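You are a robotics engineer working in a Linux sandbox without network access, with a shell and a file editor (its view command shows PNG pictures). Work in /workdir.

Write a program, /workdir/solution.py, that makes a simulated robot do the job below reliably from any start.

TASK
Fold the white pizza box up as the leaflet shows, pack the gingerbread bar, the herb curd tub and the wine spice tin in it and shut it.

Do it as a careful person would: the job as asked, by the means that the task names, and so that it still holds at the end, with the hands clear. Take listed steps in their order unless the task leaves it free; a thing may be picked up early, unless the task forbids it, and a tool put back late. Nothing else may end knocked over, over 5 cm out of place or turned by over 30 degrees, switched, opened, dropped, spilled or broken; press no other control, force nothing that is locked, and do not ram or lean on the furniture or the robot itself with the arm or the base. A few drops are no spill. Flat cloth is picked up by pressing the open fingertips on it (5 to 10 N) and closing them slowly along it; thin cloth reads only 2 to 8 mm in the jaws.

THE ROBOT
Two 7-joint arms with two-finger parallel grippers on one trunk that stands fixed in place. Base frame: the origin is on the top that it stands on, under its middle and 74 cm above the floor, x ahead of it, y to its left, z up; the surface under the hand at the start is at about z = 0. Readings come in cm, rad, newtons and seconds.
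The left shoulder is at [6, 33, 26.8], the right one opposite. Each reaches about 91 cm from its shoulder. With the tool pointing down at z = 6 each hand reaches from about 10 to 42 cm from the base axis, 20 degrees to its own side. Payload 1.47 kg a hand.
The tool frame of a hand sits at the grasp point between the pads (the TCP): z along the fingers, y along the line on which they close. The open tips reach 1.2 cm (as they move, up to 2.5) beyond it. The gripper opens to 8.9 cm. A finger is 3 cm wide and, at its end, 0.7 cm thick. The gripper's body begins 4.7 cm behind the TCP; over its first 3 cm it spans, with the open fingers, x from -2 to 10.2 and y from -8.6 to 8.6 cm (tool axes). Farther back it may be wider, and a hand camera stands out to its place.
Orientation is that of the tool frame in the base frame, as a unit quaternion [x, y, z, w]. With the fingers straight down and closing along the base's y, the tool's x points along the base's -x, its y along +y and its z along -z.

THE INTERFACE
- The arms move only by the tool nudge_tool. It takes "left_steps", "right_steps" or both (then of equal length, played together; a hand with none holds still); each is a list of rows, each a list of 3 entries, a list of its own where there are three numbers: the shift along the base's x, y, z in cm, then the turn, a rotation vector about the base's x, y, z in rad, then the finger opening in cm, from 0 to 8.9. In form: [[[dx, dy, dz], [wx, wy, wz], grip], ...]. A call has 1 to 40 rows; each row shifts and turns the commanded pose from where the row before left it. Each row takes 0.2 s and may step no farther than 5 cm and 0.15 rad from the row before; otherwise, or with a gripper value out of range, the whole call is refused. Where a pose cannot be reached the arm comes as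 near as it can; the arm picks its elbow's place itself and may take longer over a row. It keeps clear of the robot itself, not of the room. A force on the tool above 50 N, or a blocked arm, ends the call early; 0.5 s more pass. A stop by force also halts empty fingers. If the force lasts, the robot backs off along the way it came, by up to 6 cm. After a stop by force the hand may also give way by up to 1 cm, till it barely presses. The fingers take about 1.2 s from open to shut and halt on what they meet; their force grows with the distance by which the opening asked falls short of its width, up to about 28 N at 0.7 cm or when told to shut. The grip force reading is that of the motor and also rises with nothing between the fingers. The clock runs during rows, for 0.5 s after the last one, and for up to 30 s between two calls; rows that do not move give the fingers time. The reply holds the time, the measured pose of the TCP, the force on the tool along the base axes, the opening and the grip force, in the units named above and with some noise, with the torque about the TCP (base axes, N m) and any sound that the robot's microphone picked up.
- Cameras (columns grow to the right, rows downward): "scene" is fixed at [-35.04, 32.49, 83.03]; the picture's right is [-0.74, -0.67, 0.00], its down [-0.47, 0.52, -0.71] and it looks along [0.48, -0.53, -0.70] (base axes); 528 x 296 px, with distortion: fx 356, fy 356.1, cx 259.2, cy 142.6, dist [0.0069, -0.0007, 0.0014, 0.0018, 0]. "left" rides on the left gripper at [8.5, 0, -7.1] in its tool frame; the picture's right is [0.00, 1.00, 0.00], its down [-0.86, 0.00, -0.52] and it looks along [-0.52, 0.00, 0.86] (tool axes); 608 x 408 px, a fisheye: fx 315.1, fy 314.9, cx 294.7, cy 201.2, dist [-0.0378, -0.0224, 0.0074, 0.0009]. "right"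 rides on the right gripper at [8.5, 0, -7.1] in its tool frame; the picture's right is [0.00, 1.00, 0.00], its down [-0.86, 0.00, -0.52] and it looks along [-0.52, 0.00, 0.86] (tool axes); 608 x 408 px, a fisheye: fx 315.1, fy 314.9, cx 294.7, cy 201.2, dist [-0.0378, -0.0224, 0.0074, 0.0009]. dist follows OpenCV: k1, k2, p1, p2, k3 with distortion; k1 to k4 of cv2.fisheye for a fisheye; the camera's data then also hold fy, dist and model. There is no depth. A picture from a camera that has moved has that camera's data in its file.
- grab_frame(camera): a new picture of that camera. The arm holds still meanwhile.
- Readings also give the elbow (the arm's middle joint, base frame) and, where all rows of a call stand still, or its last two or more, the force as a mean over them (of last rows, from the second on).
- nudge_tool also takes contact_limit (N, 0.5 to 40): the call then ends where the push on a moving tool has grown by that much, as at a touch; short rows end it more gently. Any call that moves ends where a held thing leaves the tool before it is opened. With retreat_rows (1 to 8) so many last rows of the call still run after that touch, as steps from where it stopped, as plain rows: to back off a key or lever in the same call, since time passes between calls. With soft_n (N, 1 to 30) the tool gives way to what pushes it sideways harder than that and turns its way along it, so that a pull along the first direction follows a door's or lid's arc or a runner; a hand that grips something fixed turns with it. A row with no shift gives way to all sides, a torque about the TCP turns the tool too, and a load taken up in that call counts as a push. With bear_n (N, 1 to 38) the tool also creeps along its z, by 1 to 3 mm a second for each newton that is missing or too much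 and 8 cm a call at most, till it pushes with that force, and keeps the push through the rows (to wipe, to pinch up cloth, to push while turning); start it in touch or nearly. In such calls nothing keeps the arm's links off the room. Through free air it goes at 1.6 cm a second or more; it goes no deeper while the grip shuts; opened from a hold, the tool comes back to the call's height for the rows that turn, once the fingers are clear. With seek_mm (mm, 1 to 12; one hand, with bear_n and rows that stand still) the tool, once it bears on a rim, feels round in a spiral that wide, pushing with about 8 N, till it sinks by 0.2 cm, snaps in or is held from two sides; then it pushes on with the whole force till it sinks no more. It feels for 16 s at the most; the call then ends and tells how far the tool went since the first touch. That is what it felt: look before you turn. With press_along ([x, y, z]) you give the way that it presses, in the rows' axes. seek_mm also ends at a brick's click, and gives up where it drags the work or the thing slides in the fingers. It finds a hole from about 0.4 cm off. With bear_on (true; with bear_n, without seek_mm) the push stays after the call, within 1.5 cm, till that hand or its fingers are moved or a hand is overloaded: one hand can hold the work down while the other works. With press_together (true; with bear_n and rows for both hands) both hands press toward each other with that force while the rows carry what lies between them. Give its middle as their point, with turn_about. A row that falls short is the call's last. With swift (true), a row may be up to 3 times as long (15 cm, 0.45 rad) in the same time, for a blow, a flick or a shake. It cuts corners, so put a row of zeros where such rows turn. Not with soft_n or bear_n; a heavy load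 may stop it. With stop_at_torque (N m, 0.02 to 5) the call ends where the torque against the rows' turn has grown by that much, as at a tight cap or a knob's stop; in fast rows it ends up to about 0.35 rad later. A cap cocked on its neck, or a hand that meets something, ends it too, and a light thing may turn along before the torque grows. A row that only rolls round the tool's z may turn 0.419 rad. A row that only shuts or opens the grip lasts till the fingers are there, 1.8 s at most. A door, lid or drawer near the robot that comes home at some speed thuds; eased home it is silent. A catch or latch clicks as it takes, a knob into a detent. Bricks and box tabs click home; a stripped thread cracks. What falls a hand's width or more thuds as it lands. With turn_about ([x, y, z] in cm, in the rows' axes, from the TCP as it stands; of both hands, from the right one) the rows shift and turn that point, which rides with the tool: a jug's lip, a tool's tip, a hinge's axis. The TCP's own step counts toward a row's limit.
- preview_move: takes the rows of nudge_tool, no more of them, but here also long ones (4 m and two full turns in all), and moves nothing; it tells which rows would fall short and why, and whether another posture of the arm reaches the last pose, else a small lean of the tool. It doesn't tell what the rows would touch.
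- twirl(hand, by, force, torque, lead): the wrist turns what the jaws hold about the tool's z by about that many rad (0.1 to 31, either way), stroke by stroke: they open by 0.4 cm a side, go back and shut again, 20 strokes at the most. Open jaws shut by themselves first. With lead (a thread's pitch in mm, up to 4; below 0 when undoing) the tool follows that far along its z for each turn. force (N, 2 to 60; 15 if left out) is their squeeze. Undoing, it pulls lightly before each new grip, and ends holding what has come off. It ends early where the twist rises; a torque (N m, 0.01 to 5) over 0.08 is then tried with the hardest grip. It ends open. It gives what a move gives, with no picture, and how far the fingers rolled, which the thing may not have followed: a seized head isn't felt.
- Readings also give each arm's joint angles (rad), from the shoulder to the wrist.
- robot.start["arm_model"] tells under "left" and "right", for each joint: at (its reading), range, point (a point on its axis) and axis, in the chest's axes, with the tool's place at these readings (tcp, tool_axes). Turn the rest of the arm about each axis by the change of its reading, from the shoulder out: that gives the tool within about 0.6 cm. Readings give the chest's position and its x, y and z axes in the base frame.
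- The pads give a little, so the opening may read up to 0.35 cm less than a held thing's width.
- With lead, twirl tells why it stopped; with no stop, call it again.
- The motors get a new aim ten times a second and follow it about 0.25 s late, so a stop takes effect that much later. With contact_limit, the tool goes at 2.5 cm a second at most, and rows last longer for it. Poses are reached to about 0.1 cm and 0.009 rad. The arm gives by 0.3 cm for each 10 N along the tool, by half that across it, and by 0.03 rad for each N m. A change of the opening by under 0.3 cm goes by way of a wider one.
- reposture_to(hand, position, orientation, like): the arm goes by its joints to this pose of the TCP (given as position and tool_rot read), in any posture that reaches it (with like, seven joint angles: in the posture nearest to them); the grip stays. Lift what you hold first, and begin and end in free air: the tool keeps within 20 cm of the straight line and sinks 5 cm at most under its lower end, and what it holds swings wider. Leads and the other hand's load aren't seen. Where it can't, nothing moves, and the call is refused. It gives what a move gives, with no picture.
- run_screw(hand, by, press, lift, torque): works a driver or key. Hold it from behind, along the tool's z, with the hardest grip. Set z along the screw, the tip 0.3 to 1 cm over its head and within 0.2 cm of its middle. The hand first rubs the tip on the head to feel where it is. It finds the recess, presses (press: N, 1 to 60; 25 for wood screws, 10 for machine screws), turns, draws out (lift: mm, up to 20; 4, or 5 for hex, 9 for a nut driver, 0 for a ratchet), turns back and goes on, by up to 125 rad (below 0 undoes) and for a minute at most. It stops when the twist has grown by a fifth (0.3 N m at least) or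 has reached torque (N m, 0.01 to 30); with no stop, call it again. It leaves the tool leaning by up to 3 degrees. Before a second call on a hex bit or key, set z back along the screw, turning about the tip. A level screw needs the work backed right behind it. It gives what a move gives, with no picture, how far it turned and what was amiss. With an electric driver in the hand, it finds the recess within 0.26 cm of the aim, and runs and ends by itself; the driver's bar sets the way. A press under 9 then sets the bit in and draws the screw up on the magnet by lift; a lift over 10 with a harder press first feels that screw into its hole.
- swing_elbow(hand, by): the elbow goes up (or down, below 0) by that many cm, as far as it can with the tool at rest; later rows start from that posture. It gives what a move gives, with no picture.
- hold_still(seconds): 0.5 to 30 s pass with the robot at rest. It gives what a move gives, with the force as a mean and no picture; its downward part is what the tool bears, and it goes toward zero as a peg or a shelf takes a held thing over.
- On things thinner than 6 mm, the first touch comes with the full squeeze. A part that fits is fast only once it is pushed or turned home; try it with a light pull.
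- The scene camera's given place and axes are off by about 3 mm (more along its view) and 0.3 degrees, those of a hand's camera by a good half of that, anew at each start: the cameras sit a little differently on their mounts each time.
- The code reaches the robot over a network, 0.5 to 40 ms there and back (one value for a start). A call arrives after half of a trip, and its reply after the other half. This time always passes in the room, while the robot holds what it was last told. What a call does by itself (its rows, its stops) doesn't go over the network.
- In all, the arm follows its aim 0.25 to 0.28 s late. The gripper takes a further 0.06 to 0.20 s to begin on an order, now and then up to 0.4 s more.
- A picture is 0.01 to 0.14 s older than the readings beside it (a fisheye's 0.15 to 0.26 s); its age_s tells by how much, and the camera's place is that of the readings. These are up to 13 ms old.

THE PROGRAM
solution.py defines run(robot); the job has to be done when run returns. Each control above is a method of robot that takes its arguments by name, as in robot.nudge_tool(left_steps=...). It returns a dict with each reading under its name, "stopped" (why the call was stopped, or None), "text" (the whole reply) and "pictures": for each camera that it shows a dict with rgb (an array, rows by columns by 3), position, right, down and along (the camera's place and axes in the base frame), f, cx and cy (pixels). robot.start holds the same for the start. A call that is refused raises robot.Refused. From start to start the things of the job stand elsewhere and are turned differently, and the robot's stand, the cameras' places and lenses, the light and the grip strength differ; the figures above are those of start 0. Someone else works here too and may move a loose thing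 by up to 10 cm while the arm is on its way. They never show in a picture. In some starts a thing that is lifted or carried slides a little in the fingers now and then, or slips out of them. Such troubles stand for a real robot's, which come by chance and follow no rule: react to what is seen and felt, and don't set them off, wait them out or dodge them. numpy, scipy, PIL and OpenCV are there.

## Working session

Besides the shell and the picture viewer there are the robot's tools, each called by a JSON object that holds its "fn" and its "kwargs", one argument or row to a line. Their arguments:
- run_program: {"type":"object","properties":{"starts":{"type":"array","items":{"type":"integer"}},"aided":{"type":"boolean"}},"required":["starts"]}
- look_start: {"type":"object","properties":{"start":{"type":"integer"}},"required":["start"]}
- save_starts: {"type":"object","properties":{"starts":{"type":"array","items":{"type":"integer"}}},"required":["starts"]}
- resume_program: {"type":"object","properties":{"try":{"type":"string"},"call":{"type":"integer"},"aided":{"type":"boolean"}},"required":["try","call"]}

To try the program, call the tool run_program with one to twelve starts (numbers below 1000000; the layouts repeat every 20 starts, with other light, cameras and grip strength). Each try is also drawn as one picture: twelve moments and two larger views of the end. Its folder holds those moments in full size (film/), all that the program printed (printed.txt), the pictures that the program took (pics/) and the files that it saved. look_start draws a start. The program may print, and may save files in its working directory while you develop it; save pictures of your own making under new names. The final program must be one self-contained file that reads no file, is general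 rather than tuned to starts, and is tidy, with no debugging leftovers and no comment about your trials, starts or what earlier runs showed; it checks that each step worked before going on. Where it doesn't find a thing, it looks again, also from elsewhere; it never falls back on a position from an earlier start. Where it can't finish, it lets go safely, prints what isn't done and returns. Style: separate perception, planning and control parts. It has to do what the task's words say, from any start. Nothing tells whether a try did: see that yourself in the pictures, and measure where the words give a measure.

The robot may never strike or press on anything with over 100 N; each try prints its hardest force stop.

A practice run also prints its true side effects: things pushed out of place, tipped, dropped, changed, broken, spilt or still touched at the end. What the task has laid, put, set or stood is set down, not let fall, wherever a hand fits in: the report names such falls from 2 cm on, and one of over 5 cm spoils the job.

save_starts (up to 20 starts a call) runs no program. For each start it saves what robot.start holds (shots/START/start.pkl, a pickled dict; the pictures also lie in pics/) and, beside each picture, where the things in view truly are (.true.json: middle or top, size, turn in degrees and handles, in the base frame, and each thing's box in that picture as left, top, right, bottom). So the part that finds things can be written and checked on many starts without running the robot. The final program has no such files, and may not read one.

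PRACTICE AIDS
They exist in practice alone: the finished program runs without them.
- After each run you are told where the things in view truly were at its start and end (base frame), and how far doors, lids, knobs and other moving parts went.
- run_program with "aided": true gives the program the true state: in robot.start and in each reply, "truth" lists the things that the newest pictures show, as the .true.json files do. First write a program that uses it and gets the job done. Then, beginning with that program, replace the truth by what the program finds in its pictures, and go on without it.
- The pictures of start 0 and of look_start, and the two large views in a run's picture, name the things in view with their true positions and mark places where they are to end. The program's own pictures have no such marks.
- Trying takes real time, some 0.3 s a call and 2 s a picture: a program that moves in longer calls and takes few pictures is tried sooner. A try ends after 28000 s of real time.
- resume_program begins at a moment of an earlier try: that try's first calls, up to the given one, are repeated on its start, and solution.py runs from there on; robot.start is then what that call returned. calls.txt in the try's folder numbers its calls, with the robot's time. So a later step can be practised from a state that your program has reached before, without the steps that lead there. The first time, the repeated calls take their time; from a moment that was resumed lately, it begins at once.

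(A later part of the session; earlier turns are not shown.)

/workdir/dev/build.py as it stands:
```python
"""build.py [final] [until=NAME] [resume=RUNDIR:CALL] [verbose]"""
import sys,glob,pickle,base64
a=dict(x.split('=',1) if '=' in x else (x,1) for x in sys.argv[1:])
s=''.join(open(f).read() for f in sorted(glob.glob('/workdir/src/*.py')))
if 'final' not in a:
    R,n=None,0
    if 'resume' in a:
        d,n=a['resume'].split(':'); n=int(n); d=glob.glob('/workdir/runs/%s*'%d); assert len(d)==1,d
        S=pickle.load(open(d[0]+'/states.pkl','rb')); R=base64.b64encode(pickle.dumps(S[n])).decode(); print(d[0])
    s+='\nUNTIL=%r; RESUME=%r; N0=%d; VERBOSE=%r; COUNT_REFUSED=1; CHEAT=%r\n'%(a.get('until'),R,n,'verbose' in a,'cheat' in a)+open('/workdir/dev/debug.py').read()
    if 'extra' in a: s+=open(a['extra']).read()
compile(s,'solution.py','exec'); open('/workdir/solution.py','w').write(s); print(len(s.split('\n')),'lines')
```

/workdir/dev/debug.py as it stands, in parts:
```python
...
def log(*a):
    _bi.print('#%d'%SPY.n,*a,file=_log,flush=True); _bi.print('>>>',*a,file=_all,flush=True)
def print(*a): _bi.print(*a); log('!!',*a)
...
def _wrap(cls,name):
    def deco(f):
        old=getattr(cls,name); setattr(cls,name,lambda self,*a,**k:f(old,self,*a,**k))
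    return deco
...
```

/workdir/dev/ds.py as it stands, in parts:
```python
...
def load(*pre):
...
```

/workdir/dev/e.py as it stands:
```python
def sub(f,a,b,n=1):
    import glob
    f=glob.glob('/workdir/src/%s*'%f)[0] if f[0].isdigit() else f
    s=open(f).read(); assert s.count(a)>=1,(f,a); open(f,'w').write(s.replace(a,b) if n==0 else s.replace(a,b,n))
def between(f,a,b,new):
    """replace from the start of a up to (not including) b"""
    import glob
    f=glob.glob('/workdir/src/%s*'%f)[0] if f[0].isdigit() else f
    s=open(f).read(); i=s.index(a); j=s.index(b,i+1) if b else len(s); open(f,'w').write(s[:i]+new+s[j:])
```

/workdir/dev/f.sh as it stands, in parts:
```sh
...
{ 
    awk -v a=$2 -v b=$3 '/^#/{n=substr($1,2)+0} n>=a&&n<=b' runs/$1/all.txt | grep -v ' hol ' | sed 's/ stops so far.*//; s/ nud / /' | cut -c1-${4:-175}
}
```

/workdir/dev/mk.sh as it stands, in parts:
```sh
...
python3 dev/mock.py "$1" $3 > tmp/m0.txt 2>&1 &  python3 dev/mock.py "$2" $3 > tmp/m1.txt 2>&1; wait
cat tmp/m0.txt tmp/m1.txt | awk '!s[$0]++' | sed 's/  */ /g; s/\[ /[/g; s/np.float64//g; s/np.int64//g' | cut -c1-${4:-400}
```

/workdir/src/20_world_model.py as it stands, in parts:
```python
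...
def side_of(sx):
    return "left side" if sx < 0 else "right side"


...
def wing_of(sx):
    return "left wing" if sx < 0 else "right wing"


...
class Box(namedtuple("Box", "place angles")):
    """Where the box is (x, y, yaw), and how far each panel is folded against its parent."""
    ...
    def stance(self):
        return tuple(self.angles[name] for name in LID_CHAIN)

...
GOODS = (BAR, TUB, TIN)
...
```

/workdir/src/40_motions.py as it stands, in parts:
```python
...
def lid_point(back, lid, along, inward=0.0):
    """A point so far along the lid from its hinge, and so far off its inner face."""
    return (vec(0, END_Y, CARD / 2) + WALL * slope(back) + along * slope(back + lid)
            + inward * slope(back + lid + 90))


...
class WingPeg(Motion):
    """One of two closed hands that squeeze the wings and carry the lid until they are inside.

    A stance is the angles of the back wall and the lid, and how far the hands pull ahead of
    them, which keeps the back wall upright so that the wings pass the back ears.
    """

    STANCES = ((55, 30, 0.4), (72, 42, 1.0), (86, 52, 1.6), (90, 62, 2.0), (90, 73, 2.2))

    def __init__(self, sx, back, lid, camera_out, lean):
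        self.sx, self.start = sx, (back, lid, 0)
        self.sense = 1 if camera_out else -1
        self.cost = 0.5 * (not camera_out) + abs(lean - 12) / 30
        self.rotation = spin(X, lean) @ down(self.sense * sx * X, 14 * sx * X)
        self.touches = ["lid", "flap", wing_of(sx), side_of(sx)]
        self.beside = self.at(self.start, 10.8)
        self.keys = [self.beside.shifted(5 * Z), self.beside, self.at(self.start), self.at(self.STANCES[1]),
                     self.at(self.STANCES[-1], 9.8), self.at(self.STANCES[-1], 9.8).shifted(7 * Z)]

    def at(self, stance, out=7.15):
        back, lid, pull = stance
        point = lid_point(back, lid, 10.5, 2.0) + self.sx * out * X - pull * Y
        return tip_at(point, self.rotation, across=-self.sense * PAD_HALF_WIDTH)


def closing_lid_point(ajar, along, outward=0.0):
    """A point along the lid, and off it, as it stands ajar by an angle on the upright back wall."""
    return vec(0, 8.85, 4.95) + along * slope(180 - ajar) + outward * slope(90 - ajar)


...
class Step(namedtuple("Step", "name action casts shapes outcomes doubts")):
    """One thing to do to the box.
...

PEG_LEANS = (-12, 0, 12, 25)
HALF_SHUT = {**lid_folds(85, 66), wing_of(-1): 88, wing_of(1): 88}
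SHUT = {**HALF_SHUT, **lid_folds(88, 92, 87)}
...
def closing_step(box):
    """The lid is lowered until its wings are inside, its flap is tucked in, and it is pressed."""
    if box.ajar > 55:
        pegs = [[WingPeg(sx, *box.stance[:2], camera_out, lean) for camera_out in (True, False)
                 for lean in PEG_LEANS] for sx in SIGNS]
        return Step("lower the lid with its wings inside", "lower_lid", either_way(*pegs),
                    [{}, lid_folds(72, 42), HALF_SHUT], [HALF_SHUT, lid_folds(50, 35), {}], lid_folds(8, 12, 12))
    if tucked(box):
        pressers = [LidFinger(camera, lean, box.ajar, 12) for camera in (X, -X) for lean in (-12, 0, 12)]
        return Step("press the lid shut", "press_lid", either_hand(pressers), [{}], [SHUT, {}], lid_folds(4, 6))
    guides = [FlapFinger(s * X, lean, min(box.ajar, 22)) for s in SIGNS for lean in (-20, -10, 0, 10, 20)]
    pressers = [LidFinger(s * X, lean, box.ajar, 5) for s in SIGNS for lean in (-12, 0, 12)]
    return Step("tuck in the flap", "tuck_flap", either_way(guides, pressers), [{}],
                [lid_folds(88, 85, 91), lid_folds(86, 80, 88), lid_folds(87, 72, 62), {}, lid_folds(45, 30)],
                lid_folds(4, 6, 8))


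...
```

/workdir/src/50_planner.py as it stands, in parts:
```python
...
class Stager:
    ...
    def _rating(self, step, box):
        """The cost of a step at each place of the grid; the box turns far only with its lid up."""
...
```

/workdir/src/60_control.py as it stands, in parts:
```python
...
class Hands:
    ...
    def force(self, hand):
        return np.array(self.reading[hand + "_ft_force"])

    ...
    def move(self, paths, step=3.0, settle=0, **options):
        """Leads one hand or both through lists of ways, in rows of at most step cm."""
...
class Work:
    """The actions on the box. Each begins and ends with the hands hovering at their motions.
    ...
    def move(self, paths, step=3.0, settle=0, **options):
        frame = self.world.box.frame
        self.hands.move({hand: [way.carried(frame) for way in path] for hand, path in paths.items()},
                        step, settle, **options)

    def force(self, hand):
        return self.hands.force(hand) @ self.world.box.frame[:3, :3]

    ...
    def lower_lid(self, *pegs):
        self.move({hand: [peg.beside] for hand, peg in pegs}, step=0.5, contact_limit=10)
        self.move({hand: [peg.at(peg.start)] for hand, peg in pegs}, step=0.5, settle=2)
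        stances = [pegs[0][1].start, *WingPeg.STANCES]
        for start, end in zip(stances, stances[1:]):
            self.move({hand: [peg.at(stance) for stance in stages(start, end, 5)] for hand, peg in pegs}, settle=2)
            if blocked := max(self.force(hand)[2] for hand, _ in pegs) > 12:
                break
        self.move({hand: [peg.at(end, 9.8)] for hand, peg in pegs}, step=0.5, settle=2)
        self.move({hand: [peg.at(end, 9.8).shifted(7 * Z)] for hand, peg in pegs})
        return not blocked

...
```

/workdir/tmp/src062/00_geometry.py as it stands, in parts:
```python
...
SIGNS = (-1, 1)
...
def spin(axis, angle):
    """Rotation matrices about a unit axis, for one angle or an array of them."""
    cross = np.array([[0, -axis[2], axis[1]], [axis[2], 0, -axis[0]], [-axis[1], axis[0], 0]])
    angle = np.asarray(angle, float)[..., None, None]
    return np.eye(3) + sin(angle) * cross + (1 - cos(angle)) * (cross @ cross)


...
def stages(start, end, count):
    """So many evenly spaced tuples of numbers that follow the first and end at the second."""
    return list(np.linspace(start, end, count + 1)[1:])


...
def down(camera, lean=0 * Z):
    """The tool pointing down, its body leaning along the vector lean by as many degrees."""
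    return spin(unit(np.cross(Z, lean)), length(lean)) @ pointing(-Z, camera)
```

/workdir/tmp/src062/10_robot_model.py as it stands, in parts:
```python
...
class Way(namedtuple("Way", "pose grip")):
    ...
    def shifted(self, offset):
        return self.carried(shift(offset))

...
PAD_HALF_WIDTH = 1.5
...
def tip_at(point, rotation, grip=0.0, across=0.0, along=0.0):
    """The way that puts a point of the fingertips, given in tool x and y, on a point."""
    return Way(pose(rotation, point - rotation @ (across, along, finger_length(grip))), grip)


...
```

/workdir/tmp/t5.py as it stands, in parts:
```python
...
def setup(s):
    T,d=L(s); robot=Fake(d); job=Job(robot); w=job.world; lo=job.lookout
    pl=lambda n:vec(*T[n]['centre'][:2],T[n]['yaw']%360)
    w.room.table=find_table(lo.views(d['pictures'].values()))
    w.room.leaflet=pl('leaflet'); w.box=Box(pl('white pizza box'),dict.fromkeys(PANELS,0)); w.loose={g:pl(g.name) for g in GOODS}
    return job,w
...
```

```bash
cd /workdir && cat > tmp/ed.py <<'EOF'
exec(open('dev/e.py').read())
between('40','''    STANCES = ((55, 30, 0.4)''','''def closing_lid_point''','''    STANCES = ((55, 30, 0.4), (72, 42, 1.0), (86, 52, 1.6), (90, 62, 2.0), (90, 73, 2.2))

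    def __init__(self, sx, back, lid, camera_out, leans, splay):
        self.sx, self.start, self.leans, self.splay = sx, (back, lid, 0), leans, splay
        self.sense = 1 if camera_out else -1
        self.cost = 0.5 * (not camera_out) + np.abs(np.subtract(leans, 12)) @ (0.04, 0.02)
        self.touches = ["lid", "flap", wing_of(sx), side_of(sx)]
        self.beside = self.at(self.start, 10.8)
        self.keys = [self.beside.shifted(5 * Z), self.beside, self.at(self.start), self.at(self.STANCES[1]),
                     self.at(self.STANCES[2]), self.at(self.STANCES[-1], 9.8), self.at(self.STANCES[-1], 9.8).shifted(7 * Z)]

    def at(self, stance, out=7.15):
        back, lid, pull = stance
        point = lid_point(back, lid, 10.5, 2.0) + self.sx * out * X - pull * Y
        lean = np.interp(back + lid, (114, 163), self.leans)
        rotation = spin(X, lean) @ down(self.sense * self.sx * X, self.splay * self.sx * X)
        return tip_at(point, rotation, across=-self.sense * PAD_HALF_WIDTH)


''')
between('40','''        pegs = [[WingPeg(sx''','''        return Step("lower the lid''','''        pegs = [[WingPeg(sx, *box.stance[:2], camera_out, leans, splay) for camera_out, splay in PEG_SPLAYS
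                 for leans in PEG_LEANS] for sx in SIGNS]
''')
sub('40','PEG_LEANS = (-12, 0, 12, 25)\n','PEG_LEANS = ((25, 25), (12, 12), (12, 0), (0, 0), (0, -12), (0, -25))\nPEG_SPLAYS = ((True, 5), (False, 10))\n')
EOF
python3 tmp/ed.py; cat > tmp/t8.py <<'EOF'
exec(open('tmp/t5.py').read().split('job,w=setup(16)')[0])
import pickle
S=pickle.load(open('runs/063_start16/states.pkl','rb'))[835]
job,w=setup(16); w.box=Box(*S['box']); w.loose={}; Gd={g.name:g for g in GOODS}; w.packed={Gd[n]:p for n,p in S['packed'].items()}
G=job.stager.GRID
for PEG_SPLAYS in (((True,5),(False,10)),((True,0),(False,5)),((True,10),(False,10))):
  for ls in ((25,25),(12,12),(12,0),(12,-12),(12,-25),(0,0),(0,-12),(0,-25),(-12,-25)):
    PEG_LEANS=(ls,); job.stager.ratings={}
    step=closing_step(w.box)
    r=job.stager._rating(step,w.box); i=np.argsort(r)[:3]; print(PEG_SPLAYS[0][1],ls,(r<8).sum(),[(tuple(map(int,G[k])),round(float(r[k]),1)) for k in i])
EOF
python3 tmp/t8.py | sed 's/  */ /g; s/np.int64//g'
```

```text
5 (25, 25) 0 [((22, 16, 330), 95.1), ((14, 12, 210), 97.0), ((24, 16, 120), 102.0)]
5 (12, 12) 0 [((18, 16, 225), 39.1), ((14, 16, 210), 48.9), ((14, 12, 210), 57.4)]
5 (12, 0) 0 [((18, 16, 225), 36.3), ((22, 12, 180), 36.7), ((18, 12, 195), 45.2)]
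5 (12, -12) 1 [((20, 16, 195), 7.4), ((18, 20, 225), 9.5), ((18, 12, 195), 32.8)]
5 (12, -25) 0 [((14, 16, 240), 29.6), ((16, 16, 210), 30.2), ((22, 12, 180), 35.1)]
5 (0, 0) 0 [((12, 16, 210), 44.5), ((14, 0, 270), 56.2), ((16, 8, 255), 56.4)]
5 (0, -12) 0 [((20, -4, 15), 31.4), ((18, 16, 210), 35.2), ((16, 20, 210), 38.0)]
5 (0, -25) 3 [((16, 12, 255), 5.1), ((16, 16, 255), 7.7), ((18, 16, 255), 8.0)]
5 (-12, -25) 2 [((16, 12, 255), 5.8), ((16, 16, 255), 7.2), ((20, 12, 180), 18.0)]
0 (25, 25) 0 [((26, 20, 330), 71.7), ((22, 4, 165), 73.9), ((20, 0, 15), 74.3)]
0 (12, 12) 0 [((22, -4, 345), 38.0), ((22, 4, 15), 42.2), ((20, -8, 0), 42.8)]
0 (12, 0) 0 [((20, 0, 15), 30.8), ((16, 12, 255), 31.4), ((22, 12, 180), 31.4)]
0 (12, -12) 0 [((20, 16, 195), 9.1), ((18, 20, 225), 10.7), ((22, 8, 180), 11.1)]
0 (12, -25) 0 [((22, 8, 180), 11.5), ((20, 12, 180), 30.1), ((16, 12, 195), 30.6)]
0 (0, 0) 0 [((18, -8, 0), 12.6), ((20, -8, 0), 14.8), ((20, -12, 345), 31.4)]
0 (0, -12) 0 [((20, -8, 0), 14.5), ((20, 12, 180), 30.9), ((18, 20, 225), 31.1)]
0 (0, -25) 0 [((16, 12, 255), 8.7), ((16, 16, 240), 9.1), ((16, 16, 255), 11.2)]
0 (-12, -25) 1 [((16, 12, 255), 6.2), ((16, 16, 255), 8.1), ((16, 8, 255), 10.7)]
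10 (25, 25) 0 [((18, 12, 210), 107.3), ((14, 8, 210), 112.8), ((16, 12, 225), 115.6)]
10 (12, 12) 0 [((18, 16, 225), 45.9), ((14, 16, 225), 46.5), ((14, 16, 210), 47.7)]
10 (12, 0) 0 [((18, 20, 225), 46.2), ((14, 0, 270), 51.8), ((18, 12, 195), 56.6)]
10 (12, -12) 0 [((16, 12, 240), 29.9), ((20, 12, 195), 37.1), ((20, 24, 225), 42.2)]
10 (12, -25) 0 [((14, 16, 240), 29.6), ((16, 20, 210), 31.3), ((16, 12, 240), 32.8)]
10 (0, 0) 0 [((20, -4, 15), 34.7), ((14, 16, 210), 36.8), ((12, 16, 210), 53.1)]
10 (0, -12) 0 [((16, 20, 225), 30.9), ((16, 12, 240), 34.2), ((20, 16, 195), 38.0)]
10 (0, -25) 1 [((16, 12, 255), 6.0), ((18, 16, 255), 8.3), ((18, 20, 240), 30.7)]
10 (-12, -25) 2 [((16, 12, 255), 6.1), ((16, 16, 255), 7.7), ((18, 16, 255), 31.9)]
```

```bash
cd /workdir && pkill -f mock.py; cat > tmp/ed.py <<'EOF'
exec(open('dev/e.py').read())
sub('40','PEG_LEANS = ((25, 25), (12, 12), (12, 0), (0, 0), (0, -12), (0, -25))','PEG_LEANS = ((25, 25), (12, 12), (12, -12), (0, 0), (0, -12), (0, -25))')
EOF
python3 tmp/ed.py; grep -n -A4 'def stages' src/00*; cat > tmp/x1.py <<'EOF'

def _lower(self,*pegs):
    log('pegs',[(h,p.leans,p.sense,p.splay) for h,p in pegs])
    self.move({hand: [peg.beside] for hand, peg in pegs}, step=0.5, contact_limit=10)
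    self.move({hand: [peg.at(peg.start)] for hand, peg in pegs}, step=0.5)
    stances = [pegs[0][1].start, *WingPeg.STANCES]
    self.move({hand: [peg.at(stance) for a,b in zip(stances[:2],stances[1:3]) for stance in stages(a,b,4)] for hand, peg in pegs})
    for start, end in zip(stances[2:], stances[3:]):
        self.move({hand: [peg.at(stance) for stance in stages(start, end, 3)] for hand, peg in pegs})
        if blocked := max(self.force(hand)[2] for hand, _ in pegs) > 12:
            break
    self.move({hand: [peg.at(end, 9.8)] for hand, peg in pegs}, step=0.5, settle=2)
    self.move({hand: [peg.at(end, 9.8).shifted(7 * Z)] for hand, peg in pegs})
    return not blocked
Work.lower_lid=_lower
EOF
python3 dev/build.py resume=063_start16:835 extra=tmp/x1.py
```

```text
121:def stages(start, end, count):
122-    """So many evenly spaced tuples of numbers that follow the first and end at the second."""
123-    return list(np.linspace(start, end, count + 1)[1:])
124-
125-
/workdir/runs/063_start16
2712 lines
```

{"fn": "resume_program", "kwargs": {
  "try": "063_start16",
  "call": 835,
  "aided": true
}}

```text
start 16: the program ran to its end; ended at 1746 s after 107 calls; force stops 0; side effects: none; picture: runs/065_start16/film.png
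truly, at the start (base frame, cm): white pizza box middle [14.2, 15.1, 0.2], turned 163.0 degrees; gingerbread bar middle [16.2, -23.5, 1.0], turned 6.0 degrees; white pizza box inside top [14.2, 14.9, 0.3], turned 163.0 degrees; herb curd tub middle [38.8, 29.8, 1.3], turned -42.0 degrees; wine spice tin middle [29.6, 45.1, 1.1], turned 87.0 degrees; leaflet middle [43.5, 0.2, 13.3], turned -103.0 degrees; white pizza box left side middle [24.3, 12.0, 0.2], turned to 0.0 degrees (shut 90.0, open 0.0); white pizza box left front ear middle [27.6, 22.7, 0.2], turned to -0.0 degrees (shut 90.0, open 0.0); white pizza box left back ear middle [21.1, 1.4, 0.2], turned to 0.0 degrees (shut 90.0, open 0.0); white pizza box inner wall middle [19.0, 30.9, 0.2], turned to 0.0 degrees (shut 90.0, open 0.0); white pizza box wall top middle [18.2, 28.3, 0.2], turned to -0.0 degrees (shut 90.0, open 0.0); white pizza box left lid wing middle [17.0, -8.7, 0.2], turned to 0.0 degrees (shut 90.0, open 0.0); white pizza box front wall middle [17.4, 25.7, 0.2], turned to -0.0 degrees (shut 90.0, open 0.0); white pizza box back wall middle [11.0, 4.5, 0.2], turned to -0.0 degrees (shut 90.0, open 0.0)
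truly, at the end (base frame, cm): white pizza box left lid wing middle [22.1, 22.1, 3.1], turned to 88.1 degrees (shut 90.0, open 0.0); white pizza box left side middle [21.8, 22.6, 2.6], turned to 91.2 degrees (shut 90.0, open 0.0); white pizza box wall top middle [11.3, 17.7, 5.0], turned to 82.3 degrees (shut 90.0, open 0.0); leaflet middle [43.5, 0.2, 13.3], turned -103.0 degrees; white pizza box lid middle [19.8, 14.7, 5.0], turned to 92.5 degrees (shut 90.0, open 0.0); white pizza box right lid wing middle [17.0, 7.5, 3.1], turned to 88.1 degrees (shut 90.0, open 0.0); white pizza box lid flap middle [12.0, 17.4, 3.0], turned to 87.1 degrees (shut 90.0, open 0.0); white pizza box inner wall middle [11.6, 17.5, 2.7], turned to 96.8 degrees (shut 90.0, open 0.0); white pizza box right side middle [16.5, 7.3, 2.6], turned to 91.2 degrees (shut 90.0, open 0.0); white pizza box front wall middle [10.9, 17.8, 2.6], turned to 89.5 degrees (shut 90.0, open 0.0); white pizza box back wall middle [27.4, 12.0, 2.6], turned to 87.3 degrees (shut 90.0, open 0.0)
truly, parts that move: white pizza box left side turns from 90 (shut) to 0 (open) degrees: 0 at the start, 0 to 91.6 on the way, 91.2 at the end; white pizza box left front ear turns from 90 (shut) to 0 (open) degrees: -0 at the start, -0 to 89.6 on the way, 89.6 at the end; white pizza box left back ear turns from 90 (shut) to 0 (open) degrees: 0 at the start, 0 to 93.9 on the way, 89.5 at the end; white pizza box inner wall turns from 90 (shut) to 0 (open) degrees: 0 at the start, 0 to 96.8 on the way, 96.8 at the end; white pizza box wall top turns from 90 (shut) to 0 (open) degrees: -0 at the start, -0 to 82.3 on the way, 82.3 at the end; white pizza box left lid wing turns from 90 (shut) to 0 (open) degrees: 0 at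 the start, 0 to 104.3 on the way, 88.1 at the end; white pizza box front wall turns from 90 (shut) to 0 (open) degrees: -0 at the start, -0 to 89.5 on the way, 89.5 at the end; white pizza box back wall turns from 90 (shut) to 0 (open) degrees: -0 at the start, -0 to 87.3 on the way, 87.3 at the end
```

```bash
cd /workdir; cat > dev/c.sh <<'EOF'
#!/bin/bash
# closing view of a run: c.sh RUN from to
cd /workdir; awk -v a=${2:-0} -v b=${3:-99999} '/^#/{n=substr($1,2)+0} n>=a&&n<=b' runs/$1*/all.txt | grep -v ' rep \| hol ' | sed -E 's/ (w0\.0[0-9]|WT=[0-9]+|IW=[0-9]+|FW=[0-9]+|.FE=[0-9]+|.S=[0-9]+)//g; s/ nud//; s/  +/ /g' | cut -c1-${4:-170}
EOF
chmod +x dev/c.sh; dev/c.sh 065
```

```text
>>> == lower the lid with its wings inside t1569
>>> cast L:WingPeg R:WingPeg c7.0 
>>> pegs [('left', (0, -25), 1, 5), ('right', (12, -12), -1, 10)]
#842 1584 L(-12.24 19.04 11.24) F(1 -0 -0) R(12.20 19.03 11.11) F(0 -0 0) d(0.3 -0.2 1) BW=27 Ld=17 F=58 LW=64 LBE=82 RW=63 RBE=82 
#843 1587 L(-8.73 19.06 11.31) F(-3 -0 0) R(8.88 19.03 11.05) F(4 0 -1) d(0.3 -0.2 0) BW=26 Ld=16 F=58 LW=102 LBE=81 RW=102 RBE=82 
#844 1589 L(-8.56 3.15 13.47) F(-3 1 1) R(8.63 3.12 13.29) F(2 1 1) d(0.1 -1.0 0) BW=66 Ld=39 F=58 LW=100 LBE=88 RW=103 RBE=88 
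#845 1590 L(-8.52 -1.50 11.14) F(-2 -5 13) R(8.41 -1.63 10.69) F(4 1 6) d(0.1 -1.0 -1) Ld=63 F=48 LW=98 LBE=94 RW=95 RBE=98 
#846 1592 L(-11.15 -1.74 10.48) F(-0 -0 -0) R(11.21 -1.78 10.19) F(0 -1 0) d(-0.0 -1.0 -1) BW=33 LW=64 LBE=83 RW=63 RBE=84 
#847 1593 L(-11.33 -1.86 17.48) F(0 0 -1) R(11.28 -1.76 17.26) F(-0 1 1) d(-0.0 -1.0 -1) Ld=26 LW=64 LBE=83 RW=63 RBE=84 
>>> saw [ 17.3 16.5 252.5] moved [-1. 0.2 -1.2] BW=34(33) Ld=26(26) F=52(55)
>>> NOT felt right
>>> == lower the lid with its wings inside t1600
>>> cast L:WingPeg R:WingPeg c5.2 
>>> pegs [('left', (0, -25), 1, 5), ('right', (12, -12), -1, 10)]
#860 1613 L(-12.37 16.38 12.72) F(-1 1 -1) R(12.17 16.33 12.54) F(-0 -1 -0) d(-0.1 -0.0 0) BW=33 Ld=26 F=55 LW=64 LBE=83 RW=63 RBE=84 
#861 1616 L(-8.72 16.37 12.76) F(-5 1 0) R(8.84 16.43 12.53) F(4 -1 1) d(0.2 -0.0 0) BW=32 Ld=26 F=55 LW=104 LBE=83 RW=103 RBE=83 
#862 1618 L(-8.80 3.14 13.48) F(-4 -0 0) R(8.46 3.06 13.25) F(4 0 -0) d(-0.0 -0.3 -0) BW=68 Ld=44 F=55 LW=101 LBE=88 RW=106 RBE=88 
#863 1619 L(-8.53 -1.74 10.44) F(-4 1 0) R(8.60 -1.66 10.30) F(3 -1 0) d(0.4 -0.3 -2) Ld=57 F=55 LW=96 LBE=88 RW=103 RBE=88 
#864 1620 L(-8.72 -3.56 8.20) F(-5 -2 6) R(8.13 -3.95 8.94) F(9 -7 18) d(0.3 -0.2 -2) Ld=59 F=55 LW=97 RW=105 
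#865 1622 L(-11.25 -3.56 7.99) F(-1 -1 -0) R(10.68 -3.80 8.51) F(0 -5 8) d(0.4 0.7 -2) Ld=59 F=55 LW=93 RW=98 
#866 1623 L(-11.30 -3.64 15.02) F(-0 0 -0) R(11.12 -3.55 14.98) F(-0 -0 1) d(0.8 0.6 -2) LW=64 LBE=85 RW=63 RBE=85 
>>> saw [ 17.6 15.6 250.5] moved [ 0.3 -0.9 -2. ] BW=28(30) Ld=28(25) F=52(55)
>>> NOT felt right
>>> == lower the lid with its wings inside t1630
>>> cast L:WingPeg R:WingPeg c4.4 
>>> pegs [('left', (0, -25), 1, 5), ('right', (12, -12), -1, 10)]
#879 1644 L(-12.28 17.16 12.14) F(0 0 -1) R(12.26 17.22 12.00) F(-0 -0 0) d(-0.0 0.0 0) BW=30 Ld=25 F=55 LW=64 LBE=85 RW=63 RBE=85 
#880 1646 L(-8.81 17.13 12.21) F(-5 -0 -1) R(8.76 17.15 11.92) F(5 1 2) d(0.1 0.0 0) BW=28 Ld=26 F=55 LW=102 LBE=85 RW=105 RBE=84 
#881 1648 L(-8.82 3.20 13.43) F(-2 -0 0) R(8.67 2.96 13.12) F(2 1 -1) d(0.0 -0.3 -0) BW=68 Ld=44 F=55 LW=99 LBE=88 RW=103 RBE=88 
#882 1649 L(-8.68 -1.71 10.47) F(-3 1 1) R(8.64 -1.86 10.24) F(3 -1 1) d(0.3 -0.4 -2) Ld=55 F=55 LW=96 LBE=89 RW=103 RBE=89 
#883 1650 L(-8.72 -3.65 8.09) F(-5 -0 1) R(8.44 -3.69 8.30) F(4 -2 7) d(0.2 -0.3 -2) Ld=60 F=55 LW=94 RW=101 
#884 1652 L(-8.71 -4.25 6.01) F(-10 -0 1) R(8.21 -4.72 7.01) F(7 -8 21) d(0.2 0.5 -2) Ld=63 F=55 LW=95 RW=101 
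#885 1654 L(-11.28 -4.13 6.06) F(1 -0 1) R(11.33 -4.35 5.79) F(1 1 1) d(0.2 1.5 0) Ld=67 F=55 LW=90 RW=90 
#886 1655 L(-11.39 -4.22 13.06) F(0 0 0) R(11.32 -4.08 12.81) F(0 0 -1) d(0.2 1.5 0) Ld=67 F=55 LW=90 RW=90 
>>> saw [ 19.2 14.7 251.2] moved [ 1.6 -0.9 0.8] err [ 0.3 -0.2 0.2] BW=87(83) Ld=62(67) F=56(55)
>>> NOT felt right
>>> == tuck in the flap t1662
#894 1671 L(0.01 -11.16 13.65) F(0 -0 0) d(-0.1 -0.3 -0) BW=83 Ld=67 F=55 LW=90 RW=90 
#900 1680 R(0.03 4.93 6.92) F(0 -0 5) d(-0.1 -0.3 -0) BW=85 Ld=70 F=55 LW=90 LBE=89 RW=90 
#901 1682 L(-0.05 -9.82 10.27) F(-0 -0 0) R(0.03 4.91 6.91) F(0 0 4) d(-0.1 -0.3 -0) BW=85 Ld=70 F=56 LW=90 LBE=89 RW=90 
#902 1686 L(0.03 -6.50 7.92) F(0 -5 1) R(0.05 5.09 6.75) F(-0 4 3) d(-0.1 -0.1 -0) BW=85 Ld=73 F=130 LW=90 LBE=89 RW=90 
#903 1687 L(-0.04 -6.86 6.28) F(1 -3 1) R(0.03 4.91 6.51) F(1 4 4) d(-0.1 -0.1 -0) BW=85 Ld=75 F=123 LW=90 LBE=89 RW=90 
#904 1689 L(-0.02 -7.11 6.24) F(-0 -3 -3) R(-0.01 4.83 6.42) F(6 3 14) d(-0.1 -0.1 -0) BW=86 Ld=76 F=120 LW=90 LBE=89 RW=90 
#905 1690 L(0.01 -7.43 6.28) F(-1 -4 -4) R(-0.14 4.80 6.21) F(8 2 20) d(-0.2 -0.1 -0) BW=86 Ld=78 F=119 LW=90 LBE=89 RW=90 
#906 1694 L(-0.01 -12.49 13.22) F(-0 -0 1) R(-0.21 4.64 5.65) F(-2 0 9) d(-0.2 -0.1 -0) BW=87 Ld=85 F=91 LW=89 LBE=89 RW=89 
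#907 1696 R(0.03 5.56 12.48) F(1 1 -0) d(-0.2 -0.2 -0) BW=87 Ld=85 F=91 LW=89 LBE=89 RW=89 
>>> saw [ 19.2 14.7 250.5] BW=86(87) Ld=84(85) F=94(91)
>>> NOT felt right
>>> == press the lid shut t1705
#919 1718 R(-0.10 -2.35 6.65) F(1 1 3) d(-0.2 -0.2 0) BW=87 Ld=85 F=91 LW=89 LBE=89 RW=89 
#920 1719 R(-0.13 -2.44 5.82) F(-1 -1 3) d(-0.2 -0.2 0) BW=87 Ld=89 F=89 LW=88 LBE=90 RW=88 
#921 1721 R(-0.09 -2.46 5.17) F(0 0 1) d(-0.2 -0.2 0) BW=87 Ld=92 F=87 LW=88 LBE=90 RW=88 
#922 1722 R(-0.07 -1.59 11.60) F(1 0 -1) d(-0.2 -0.2 0) BW=87 Ld=92 F=87 LW=88 LBE=90 RW=88 
>>> saw [ 19.4 14.7 251. ] err [ 0.3 -0.2 0. ] BW=88(87) Ld=90(92)
>>> == press the lid shut t1727
#933 1736 R(0.06 -2.29 6.67) F(-0 1 0) d(-0.1 -0.3 0) BW=87 Ld=92 F=87 LW=88 
#934 1738 R(-0.05 -2.31 5.84) F(-1 -0 0) d(-0.1 -0.3 0) BW=87 Ld=92 F=87 LW=88 
#935 1739 R(0.02 -2.40 5.24) F(-1 -0 0) d(-0.1 -0.3 0) BW=87 Ld=92 F=87 LW=88 
#936 1740 R(-0.01 -2.26 10.25) F(-1 -1 0) d(-0.1 -0.3 0) BW=87 Ld=92 F=87 LW=88 
#937 1741 L(-19.89 -6.79 32.24) F(-0 0 0) d(-0.1 -0.3 0) BW=87 Ld=92 F=87 LW=88 
>>> saw [ 19.4 14.7 251.2] err [ 0.3 -0.2 0.2] BW=88(87) Ld=90(92)
>>> END cpu 29 real 230 BW=87 Ld=92 F=87 LW=88 RW=88
```

```bash
cd /workdir; dev/c.sh 063_start16 528 543; dev/c.sh 063_start16 591 606;  dev/c.sh 063_start2 396 438
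```

```text
#529 1028 L(-2.92 -1.64 1.13) F(0 0 -1) d(0.0 -0.1 -0) BW=15 Ld=4 F=8 LBE=80 RBE=80 
#530 1030 L(-2.87 -1.61 0.47) F(7 -0 22) d(0.0 -0.1 -0) BW=15 Ld=4 F=8 LBE=80 RBE=80 
#531 1032 L(-2.88 -1.61 0.46) F(8 2 25) d(0.0 -0.1 -0) BW=15 Ld=4 F=8 LBE=80 RBE=80 
#532 1035 L(-2.91 -1.60 0.47) F(6 1 24) R(-2.07 30.26 7.89) w5.00 F(0 -0 -0) d(-0.1 -0.1 -0) BW=15 Ld=4 F=8 LBE=80 RBE=80 
#533 1037 L(-2.92 -1.61 0.47) F(7 0 25) R(-1.96 30.12 7.82) w0.26 F(0 -1 0) d(-0.1 -0.1 -0) BW=16 Ld=4 F=10 LBE=80 RBE=80 
#534 1039 L(-2.99 -1.49 0.50) F(5 1 25) R(-2.00 24.41 16.74) w0.33 F(-1 0 -2) d(-0.1 -0.0 -0) BW=39 Ld=9 LBE=84 RBE=84 
#535 1041 L(-3.02 -1.45 0.64) F(6 2 27) R(-2.03 18.09 21.56) w0.33 F(-1 -2 -8) d(-0.2 0.0 -0) BW=56 Ld=10 LBE=87 RBE=87 
#536 1043 L(-3.07 -1.47 0.62) F(5 3 25) R(-2.06 11.11 23.30) w0.33 F(-2 -0 -8) d(-0.2 0.0 -0) BW=75 Ld=10 F=-4 LBE=88 RBE=88 
#537 1045 L(-3.12 -1.53 0.56) F(2 1 22) R(-2.10 5.05 22.94) w0.33 F(-0 1 -6) d(-0.2 0.0 1) BW=90 Ld=11 F=-8 LBE=90 RBE=90 
#538 1047 L(-3.07 -1.43 0.51) F(3 4 19) R(-1.89 20.82 19.67) w0.33 F(0 -3 -6) d(-0.2 0.0 -0) BW=54 Ld=6 LBE=86 RBE=86 
#539 1048 L(-3.07 -1.43 0.50) F(2 5 19) R(-1.97 20.94 19.70) w4.01 F(0 0 -1) d(-0.1 0.1 -0) BW=49 Ld=6 LBE=86 RBE=86 
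#540 1050 L(-3.08 -1.43 0.50) F(2 3 20) R(-6.72 23.44 24.14) w4.01 F(0 0 0) d(-0.2 0.0 -0) BW=31 Ld=6 F=1 LBE=83 RBE=83 
#541 1051 L(-2.92 -2.91 8.44) F(0 1 -0) d(-0.1 0.1 -0) BW=31 Ld=5 F=1 LBE=83 RBE=83 
#592 1133 L(-2.82 -3.01 1.05) F(-0 -0 0) d(-0.0 -0.3 0) BW=29 Ld=5 F=1 LBE=82 RBE=83 
#593 1135 L(-2.83 -3.05 0.51) F(3 0 13) d(-0.0 -0.3 0) BW=29 Ld=5 F=1 LBE=82 RBE=83 
#594 1137 L(-2.84 -3.04 0.48) F(6 -1 23) d(-0.0 -0.3 0) BW=29 Ld=5 F=1 LBE=82 RBE=83 
#595 1140 L(-2.87 -3.05 0.48) F(6 -1 22) R(-2.11 26.98 13.69) w5.01 F(1 -1 -0) d(-0.0 -0.3 0) BW=29 Ld=5 F=1 LBE=82 RBE=83 
#596 1142 L(-2.87 -3.04 0.48) F(5 0 23) R(-2.04 26.85 13.56) w0.30 F(-0 -1 1) d(-0.0 -0.3 0) BW=31 Ld=6 F=6 LBE=83 RBE=83 
#597 1145 L(-2.90 -3.05 0.48) F(5 -0 21) R(-2.15 7.32 21.83) w0.32 F(-0 -1 5) d(-0.0 -0.3 0) BW=56 Ld=46 F=-8 LBE=87 RBE=87 
#598 1147 L(-2.87 -3.01 0.51) F(4 3 23) R(-1.95 21.28 18.55) w0.32 F(-2 -4 -4) d(-0.0 -0.3 -1) BW=41 Ld=15 F=31 LBE=85 RBE=85 
#599 1149 L(-2.91 -3.00 0.51) F(3 3 22) R(-2.14 22.30 16.46) w0.32 F(-0 -2 -1) d(-0.1 -0.2 0) BW=34 Ld=14 F=75 LBE=84 RBE=84 
#600 1151 L(-2.92 -2.98 0.51) F(4 3 21) R(-2.09 21.88 15.25) w0.32 F(-1 -4 -3) d(-0.1 -0.2 -1) BW=34 Ld=12 F=115 LBE=84 RBE=84 
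#601 1154 L(-2.93 -3.01 0.49) F(4 1 21) R(-2.13 20.33 17.88) w0.32 F(-3 1 1) d(-0.1 -0.2 -1) BW=28 Ld=31 F=59 LBE=82 RBE=82 
#602 1156 L(-2.94 -3.01 0.49) F(3 4 20) R(-2.11 20.33 17.89) w4.03 F(-0 -0 0) d(-0.1 -0.2 -1) BW=29 Ld=20 F=59 LBE=82 RBE=83 
#603 1157 L(-2.94 -3.02 0.49) F(4 3 20) R(-5.16 17.62 23.89) w4.03 F(-1 -0 -0) d(-0.1 -0.2 0) BW=29 Ld=18 F=59 LBE=82 RBE=83 
#604 1159 L(-2.73 -4.41 8.35) F(0 0 0) d(-0.0 -0.3 0) BW=29 Ld=17 F=59 LBE=82 RBE=83 
#397 731 L(3.20 -1.62 1.06) F(1 -0 -0) d(0.2 0.3 0) BW=15 Ld=3 F=9 LBE=81 RBE=86 
#398 734 L(3.14 -1.56 0.49) F(-1 -6 17) d(0.2 0.3 0) BW=15 Ld=3 F=9 LBE=81 RBE=86 
#399 735 L(3.14 -1.53 0.47) F(-2 -10 30) d(0.2 0.3 0) BW=15 Ld=3 F=9 LBE=81 RBE=86 
#400 738 L(3.14 -1.49 0.47) F(-0 -7 30) R(-2.05 30.24 6.96) w5.01 F(-1 -0 -0) d(0.2 0.3 0) BW=15 Ld=3 F=9 LBE=81 RBE=86 
#401 740 L(3.15 -1.47 0.47) F(-0 -8 30) R(-2.02 30.10 6.88) w0.28 F(0 2 -0) d(0.2 0.4 0) BW=15 Ld=3 F=7 LBE=81 RBE=86 
#402 742 L(3.15 -1.14 0.47) F(2 -1 26) R(-1.83 24.43 16.37) w0.28 F(1 -4 -5) d(0.2 0.7 -0) BW=41 Ld=8 LBE=85 RBE=86 
#403 744 L(3.13 -1.07 0.58) F(1 -1 29) R(-1.88 17.89 20.85) w0.28 F(1 -3 -12) d(0.2 0.8 -0) BW=60 Ld=8 LBE=87 RBE=88 
#404 746 L(3.06 -1.08 0.57) F(-2 -1 26) R(-2.08 11.01 22.42) w0.31 F(1 -0 -10) d(0.1 0.7 0) BW=78 Ld=9 F=-6 LBE=89 RBE=89 
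#405 749 L(3.04 -1.10 0.53) F(-1 -1 26) R(-2.05 5.20 21.89) w0.26 F(0 3 -8) d(-0.0 0.7 0) BW=90 Ld=13 F=-10 LBE=90 RBE=90 
#406 751 L(3.04 -1.09 0.47) F(-2 -1 23) R(-2.25 20.33 19.31) w0.32 F(1 2 4) d(-0.0 0.7 0) BW=54 Ld=9 F=-3 LBE=86 RBE=87 
#407 753 L(3.05 -1.09 0.47) F(-0 -0 23) R(-2.23 20.35 19.36) w3.99 F(-1 -0 1) d(0.1 0.7 0) BW=51 Ld=6 F=-1 LBE=86 RBE=87 
#408 754 L(3.05 -1.09 0.47) F(-2 0 23) R(-3.25 23.99 25.21) w3.99 F(1 0 0) d(0.1 0.7 0) BW=32 Ld=5 LBE=83 RBE=86 
#409 756 L(4.51 -1.56 8.46) F(-0 0 -0) d(0.2 0.6 0) BW=31 Ld=4 LBE=83 RBE=86 
#412 762 R(-0.10 29.01 32.31) F(-0 0 -0) d(0.2 0.6 0) Ld=4 LBE=83 
>>> saw [ 21.7 4.7 180.2] BW=32(31?) Ld=4(4) F=2(-0)
>>> == crease the lid and fold in the flap t763
#419 772 R(-5.02 32.19 17.27) w5.03 F(-0 0 0) d(-0.2 0.1 -0) BW=31 Ld=4 LBE=83 RBE=86 
#424 778 L(2.96 -2.99 0.75) F(1 -1 -0) d(-0.2 0.1 -0) BW=31 Ld=4 LBE=83 RBE=86 
#425 780 L(3.03 -3.03 0.26) F(0 -4 14) d(-0.3 0.1 -0) BW=31 Ld=4 LBE=83 RBE=86 
#426 781 L(3.03 -3.02 0.25) F(2 -6 20) d(-0.3 0.1 -0) BW=31 Ld=4 LBE=83 RBE=86 
#427 785 L(3.02 -3.00 0.25) F(2 -6 19) R(-2.12 27.19 13.38) w5.03 F(0 -0 1) d(-0.3 0.1 -0) BW=31 Ld=4 LBE=83 RBE=86 
#428 786 L(3.01 -2.98 0.25) F(2 -3 19) R(-2.03 27.06 13.26) w0.30 F(-1 0 1) d(-0.3 0.1 -0) BW=32 Ld=4 F=2 LBE=83 RBE=86 
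#429 790 L(3.01 -2.96 0.27) F(3 -3 18) R(-2.03 7.21 21.71) w0.32 F(-3 1 3) d(-0.3 0.1 -0) BW=63 Ld=40 F=-9 LBE=87 RBE=88 
#430 792 L(3.01 -2.89 0.28) F(4 -2 19) R(-1.74 21.24 18.60) w0.32 F(-1 -3 -4) d(-0.2 0.2 -0) BW=41 Ld=17 F=29 LBE=85 RBE=86 
#431 794 L(2.96 -2.83 0.28) F(1 -3 21) R(-1.98 22.37 16.43) w0.32 F(2 2 4) d(-0.3 0.3 -0) BW=27 Ld=25 F=72 LBE=82 RBE=86 
#432 796 L(2.95 -2.79 0.27) F(1 -2 16) R(-1.98 22.28 15.55) w0.29 F(-0 -1 0) d(-0.3 0.3 -0) BW=33 Ld=16 F=114 RBE=86 
#433 799 L(2.96 -2.77 0.27) F(2 -0 16) R(-1.93 20.65 18.33) w0.34 F(-2 0 -1) d(-0.3 0.3 -0) BW=39 Ld=20 F=58 LBE=84 RBE=86 
#434 801 L(2.96 -2.77 0.27) F(2 0 16) R(-1.94 20.64 18.35) w4.00 F(-1 -1 1) d(-0.3 0.3 -0) BW=36 Ld=16 F=58 LBE=84 RBE=86 
#435 802 L(2.96 -2.77 0.27) F(2 -0 16) R(-4.88 17.71 23.81) w4.00 F(-1 -0 0) d(-0.3 0.3 -0) BW=36 Ld=16 F=58 LBE=84 RBE=86 
#436 803 L(2.97 -3.03 8.22) F(0 0 -0) d(-0.3 0.3 -0) BW=35 Ld=16 F=58 LBE=84 RBE=86 
```

```bash
cd /workdir && cat > tmp/ed.py <<'EOF'
exec(open('dev/e.py').read())
sub('40','((55, 30, 0.4), (72, 42, 1.0), (86, 52, 1.6), (90, 62, 2.0), (90, 73, 2.2))','((55, 30, 0.4), (72, 42, 1.6), (86, 52, 3.2), (90, 62, 4.2), (90, 73, 4.6))')
between('60','''        self.move({hand: [peg.at(peg.start)] for hand, peg in pegs}, step=0.5, settle=2)''','''        self.move({hand: [peg.at(end, 9.8)]''','''        self.move({hand: [peg.at(peg.start)] for hand, peg in pegs}, step=0.5)
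        stances = [pegs[0][1].start, *WingPeg.STANCES]
        for start, end in zip(stances, stances[1:]):
            self.move({hand: [peg.at(stance) for stance in stages(start, end, 4)] for hand, peg in pegs})
            if blocked := max(self.force(hand)[2] for hand, _ in pegs) > 12:
                break
''')
EOF
python3 tmp/ed.py; cat > tmp/x1.py <<'EOF'

@_wrap(Work,'lower_lid')
def _(old,self,*pegs):
    log('pegs',[(h,p.leans,p.sense,p.splay) for h,p in pegs]); return old(self,*pegs)
EOF
python3 dev/build.py resume=063_start16:835 extra=tmp/x1.py until=press
```

```text
/workdir/runs/063_start16
2701 lines
```

{"fn": "resume_program", "kwargs": {
  "try": "063_start16",
  "call": 835,
  "aided": true
}}

```text
start 16: the program ran to its end; ended at 1697 s after 79 calls; force stops 0; side effects: none; picture: runs/066_start16/film.png
truly, at the start (base frame, cm): white pizza box middle [14.2, 15.1, 0.2], turned 163.0 degrees; gingerbread bar middle [16.2, -23.5, 1.0], turned 6.0 degrees; white pizza box inside top [14.2, 14.9, 0.3], turned 163.0 degrees; herb curd tub middle [38.8, 29.8, 1.3], turned -42.0 degrees; wine spice tin middle [29.6, 45.1, 1.1], turned 87.0 degrees; leaflet middle [43.5, 0.2, 13.3], turned -103.0 degrees; white pizza box left side middle [24.3, 12.0, 0.2], turned to 0.0 degrees (shut 90.0, open 0.0); white pizza box left front ear middle [27.6, 22.7, 0.2], turned to -0.0 degrees (shut 90.0, open 0.0); white pizza box left back ear middle [21.1, 1.4, 0.2], turned to 0.0 degrees (shut 90.0, open 0.0); white pizza box inner wall middle [19.0, 30.9, 0.2], turned to 0.0 degrees (shut 90.0, open 0.0); white pizza box wall top middle [18.2, 28.3, 0.2], turned to -0.0 degrees (shut 90.0, open 0.0); white pizza box left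 lid wing middle [17.0, -8.7, 0.2], turned to 0.0 degrees (shut 90.0, open 0.0); white pizza box front wall middle [17.4, 25.7, 0.2], turned to -0.0 degrees (shut 90.0, open 0.0); white pizza box back wall middle [11.0, 4.5, 0.2], turned to -0.0 degrees (shut 90.0, open 0.0)
truly, at the end (base frame, cm): white pizza box wall top middle [22.2, 18.0, 5.0], turned to 82.3 degrees (shut 90.0, open 0.0); white pizza box lid flap middle [22.2, 17.2, 4.6], turned to 91.7 degrees (shut 90.0, open 0.0); leaflet middle [43.5, 0.2, 13.3], turned -103.0 degrees; white pizza box front wall middle [22.1, 18.3, 2.6], turned to 89.4 degrees (shut 90.0, open 0.0); white pizza box inner wall middle [22.2, 17.6, 2.7], turned to 96.8 degrees (shut 90.0, open 0.0); white pizza box back wall middle [23.3, 0.9, 2.6], turned to 88.0 degrees (shut 90.0, open 0.0); white pizza box lid middle [22.8, 9.0, 5.8], turned to 86.3 degrees (shut 90.0, open 0.0); white pizza box right lid wing middle [15.0, 8.9, 4.0], turned to 87.5 degrees (shut 90.0, open 0.0); white pizza box left side middle [30.9, 10.2, 2.6], turned to 88.8 degrees (shut 90.0, open 0.0); white pizza box right side middle [14.6, 9.1, 2.6], turned to 89.2 degrees (shut 90.0, open 0.0)
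truly, parts that move: white pizza box left side turns from 90 (shut) to 0 (open) degrees: 0 at the start, 0 to 88.8 on the way, 88.8 at the end; white pizza box left front ear turns from 90 (shut) to 0 (open) degrees: -0 at the start, -0 to 89.9 on the way, 89.8 at the end; white pizza box left back ear turns from 90 (shut) to 0 (open) degrees: 0 at the start, 0 to 101 on the way, 89.4 at the end; white pizza box inner wall turns from 90 (shut) to 0 (open) degrees: 0 at the start, 0 to 96.8 on the way, 96.8 at the end; white pizza box wall top turns from 90 (shut) to 0 (open) degrees: -0 at the start, -0 to 82.3 on the way, 82.3 at the end; white pizza box left lid wing turns from 90 (shut) to 0 (open) degrees: 0 at the start, 0 to 102.9 on the way, 87.4 at the end; white pizza box front wall turns from 90 (shut) to 0 (open) degrees: -0 at the start, -0 to 89.5 on the way, 89.4 at the end; white pizza box back wall turns from 90 (shut) to 0 (open) degrees: -0 at the start, -0 to 89.7 on the way, 88 at the end
```

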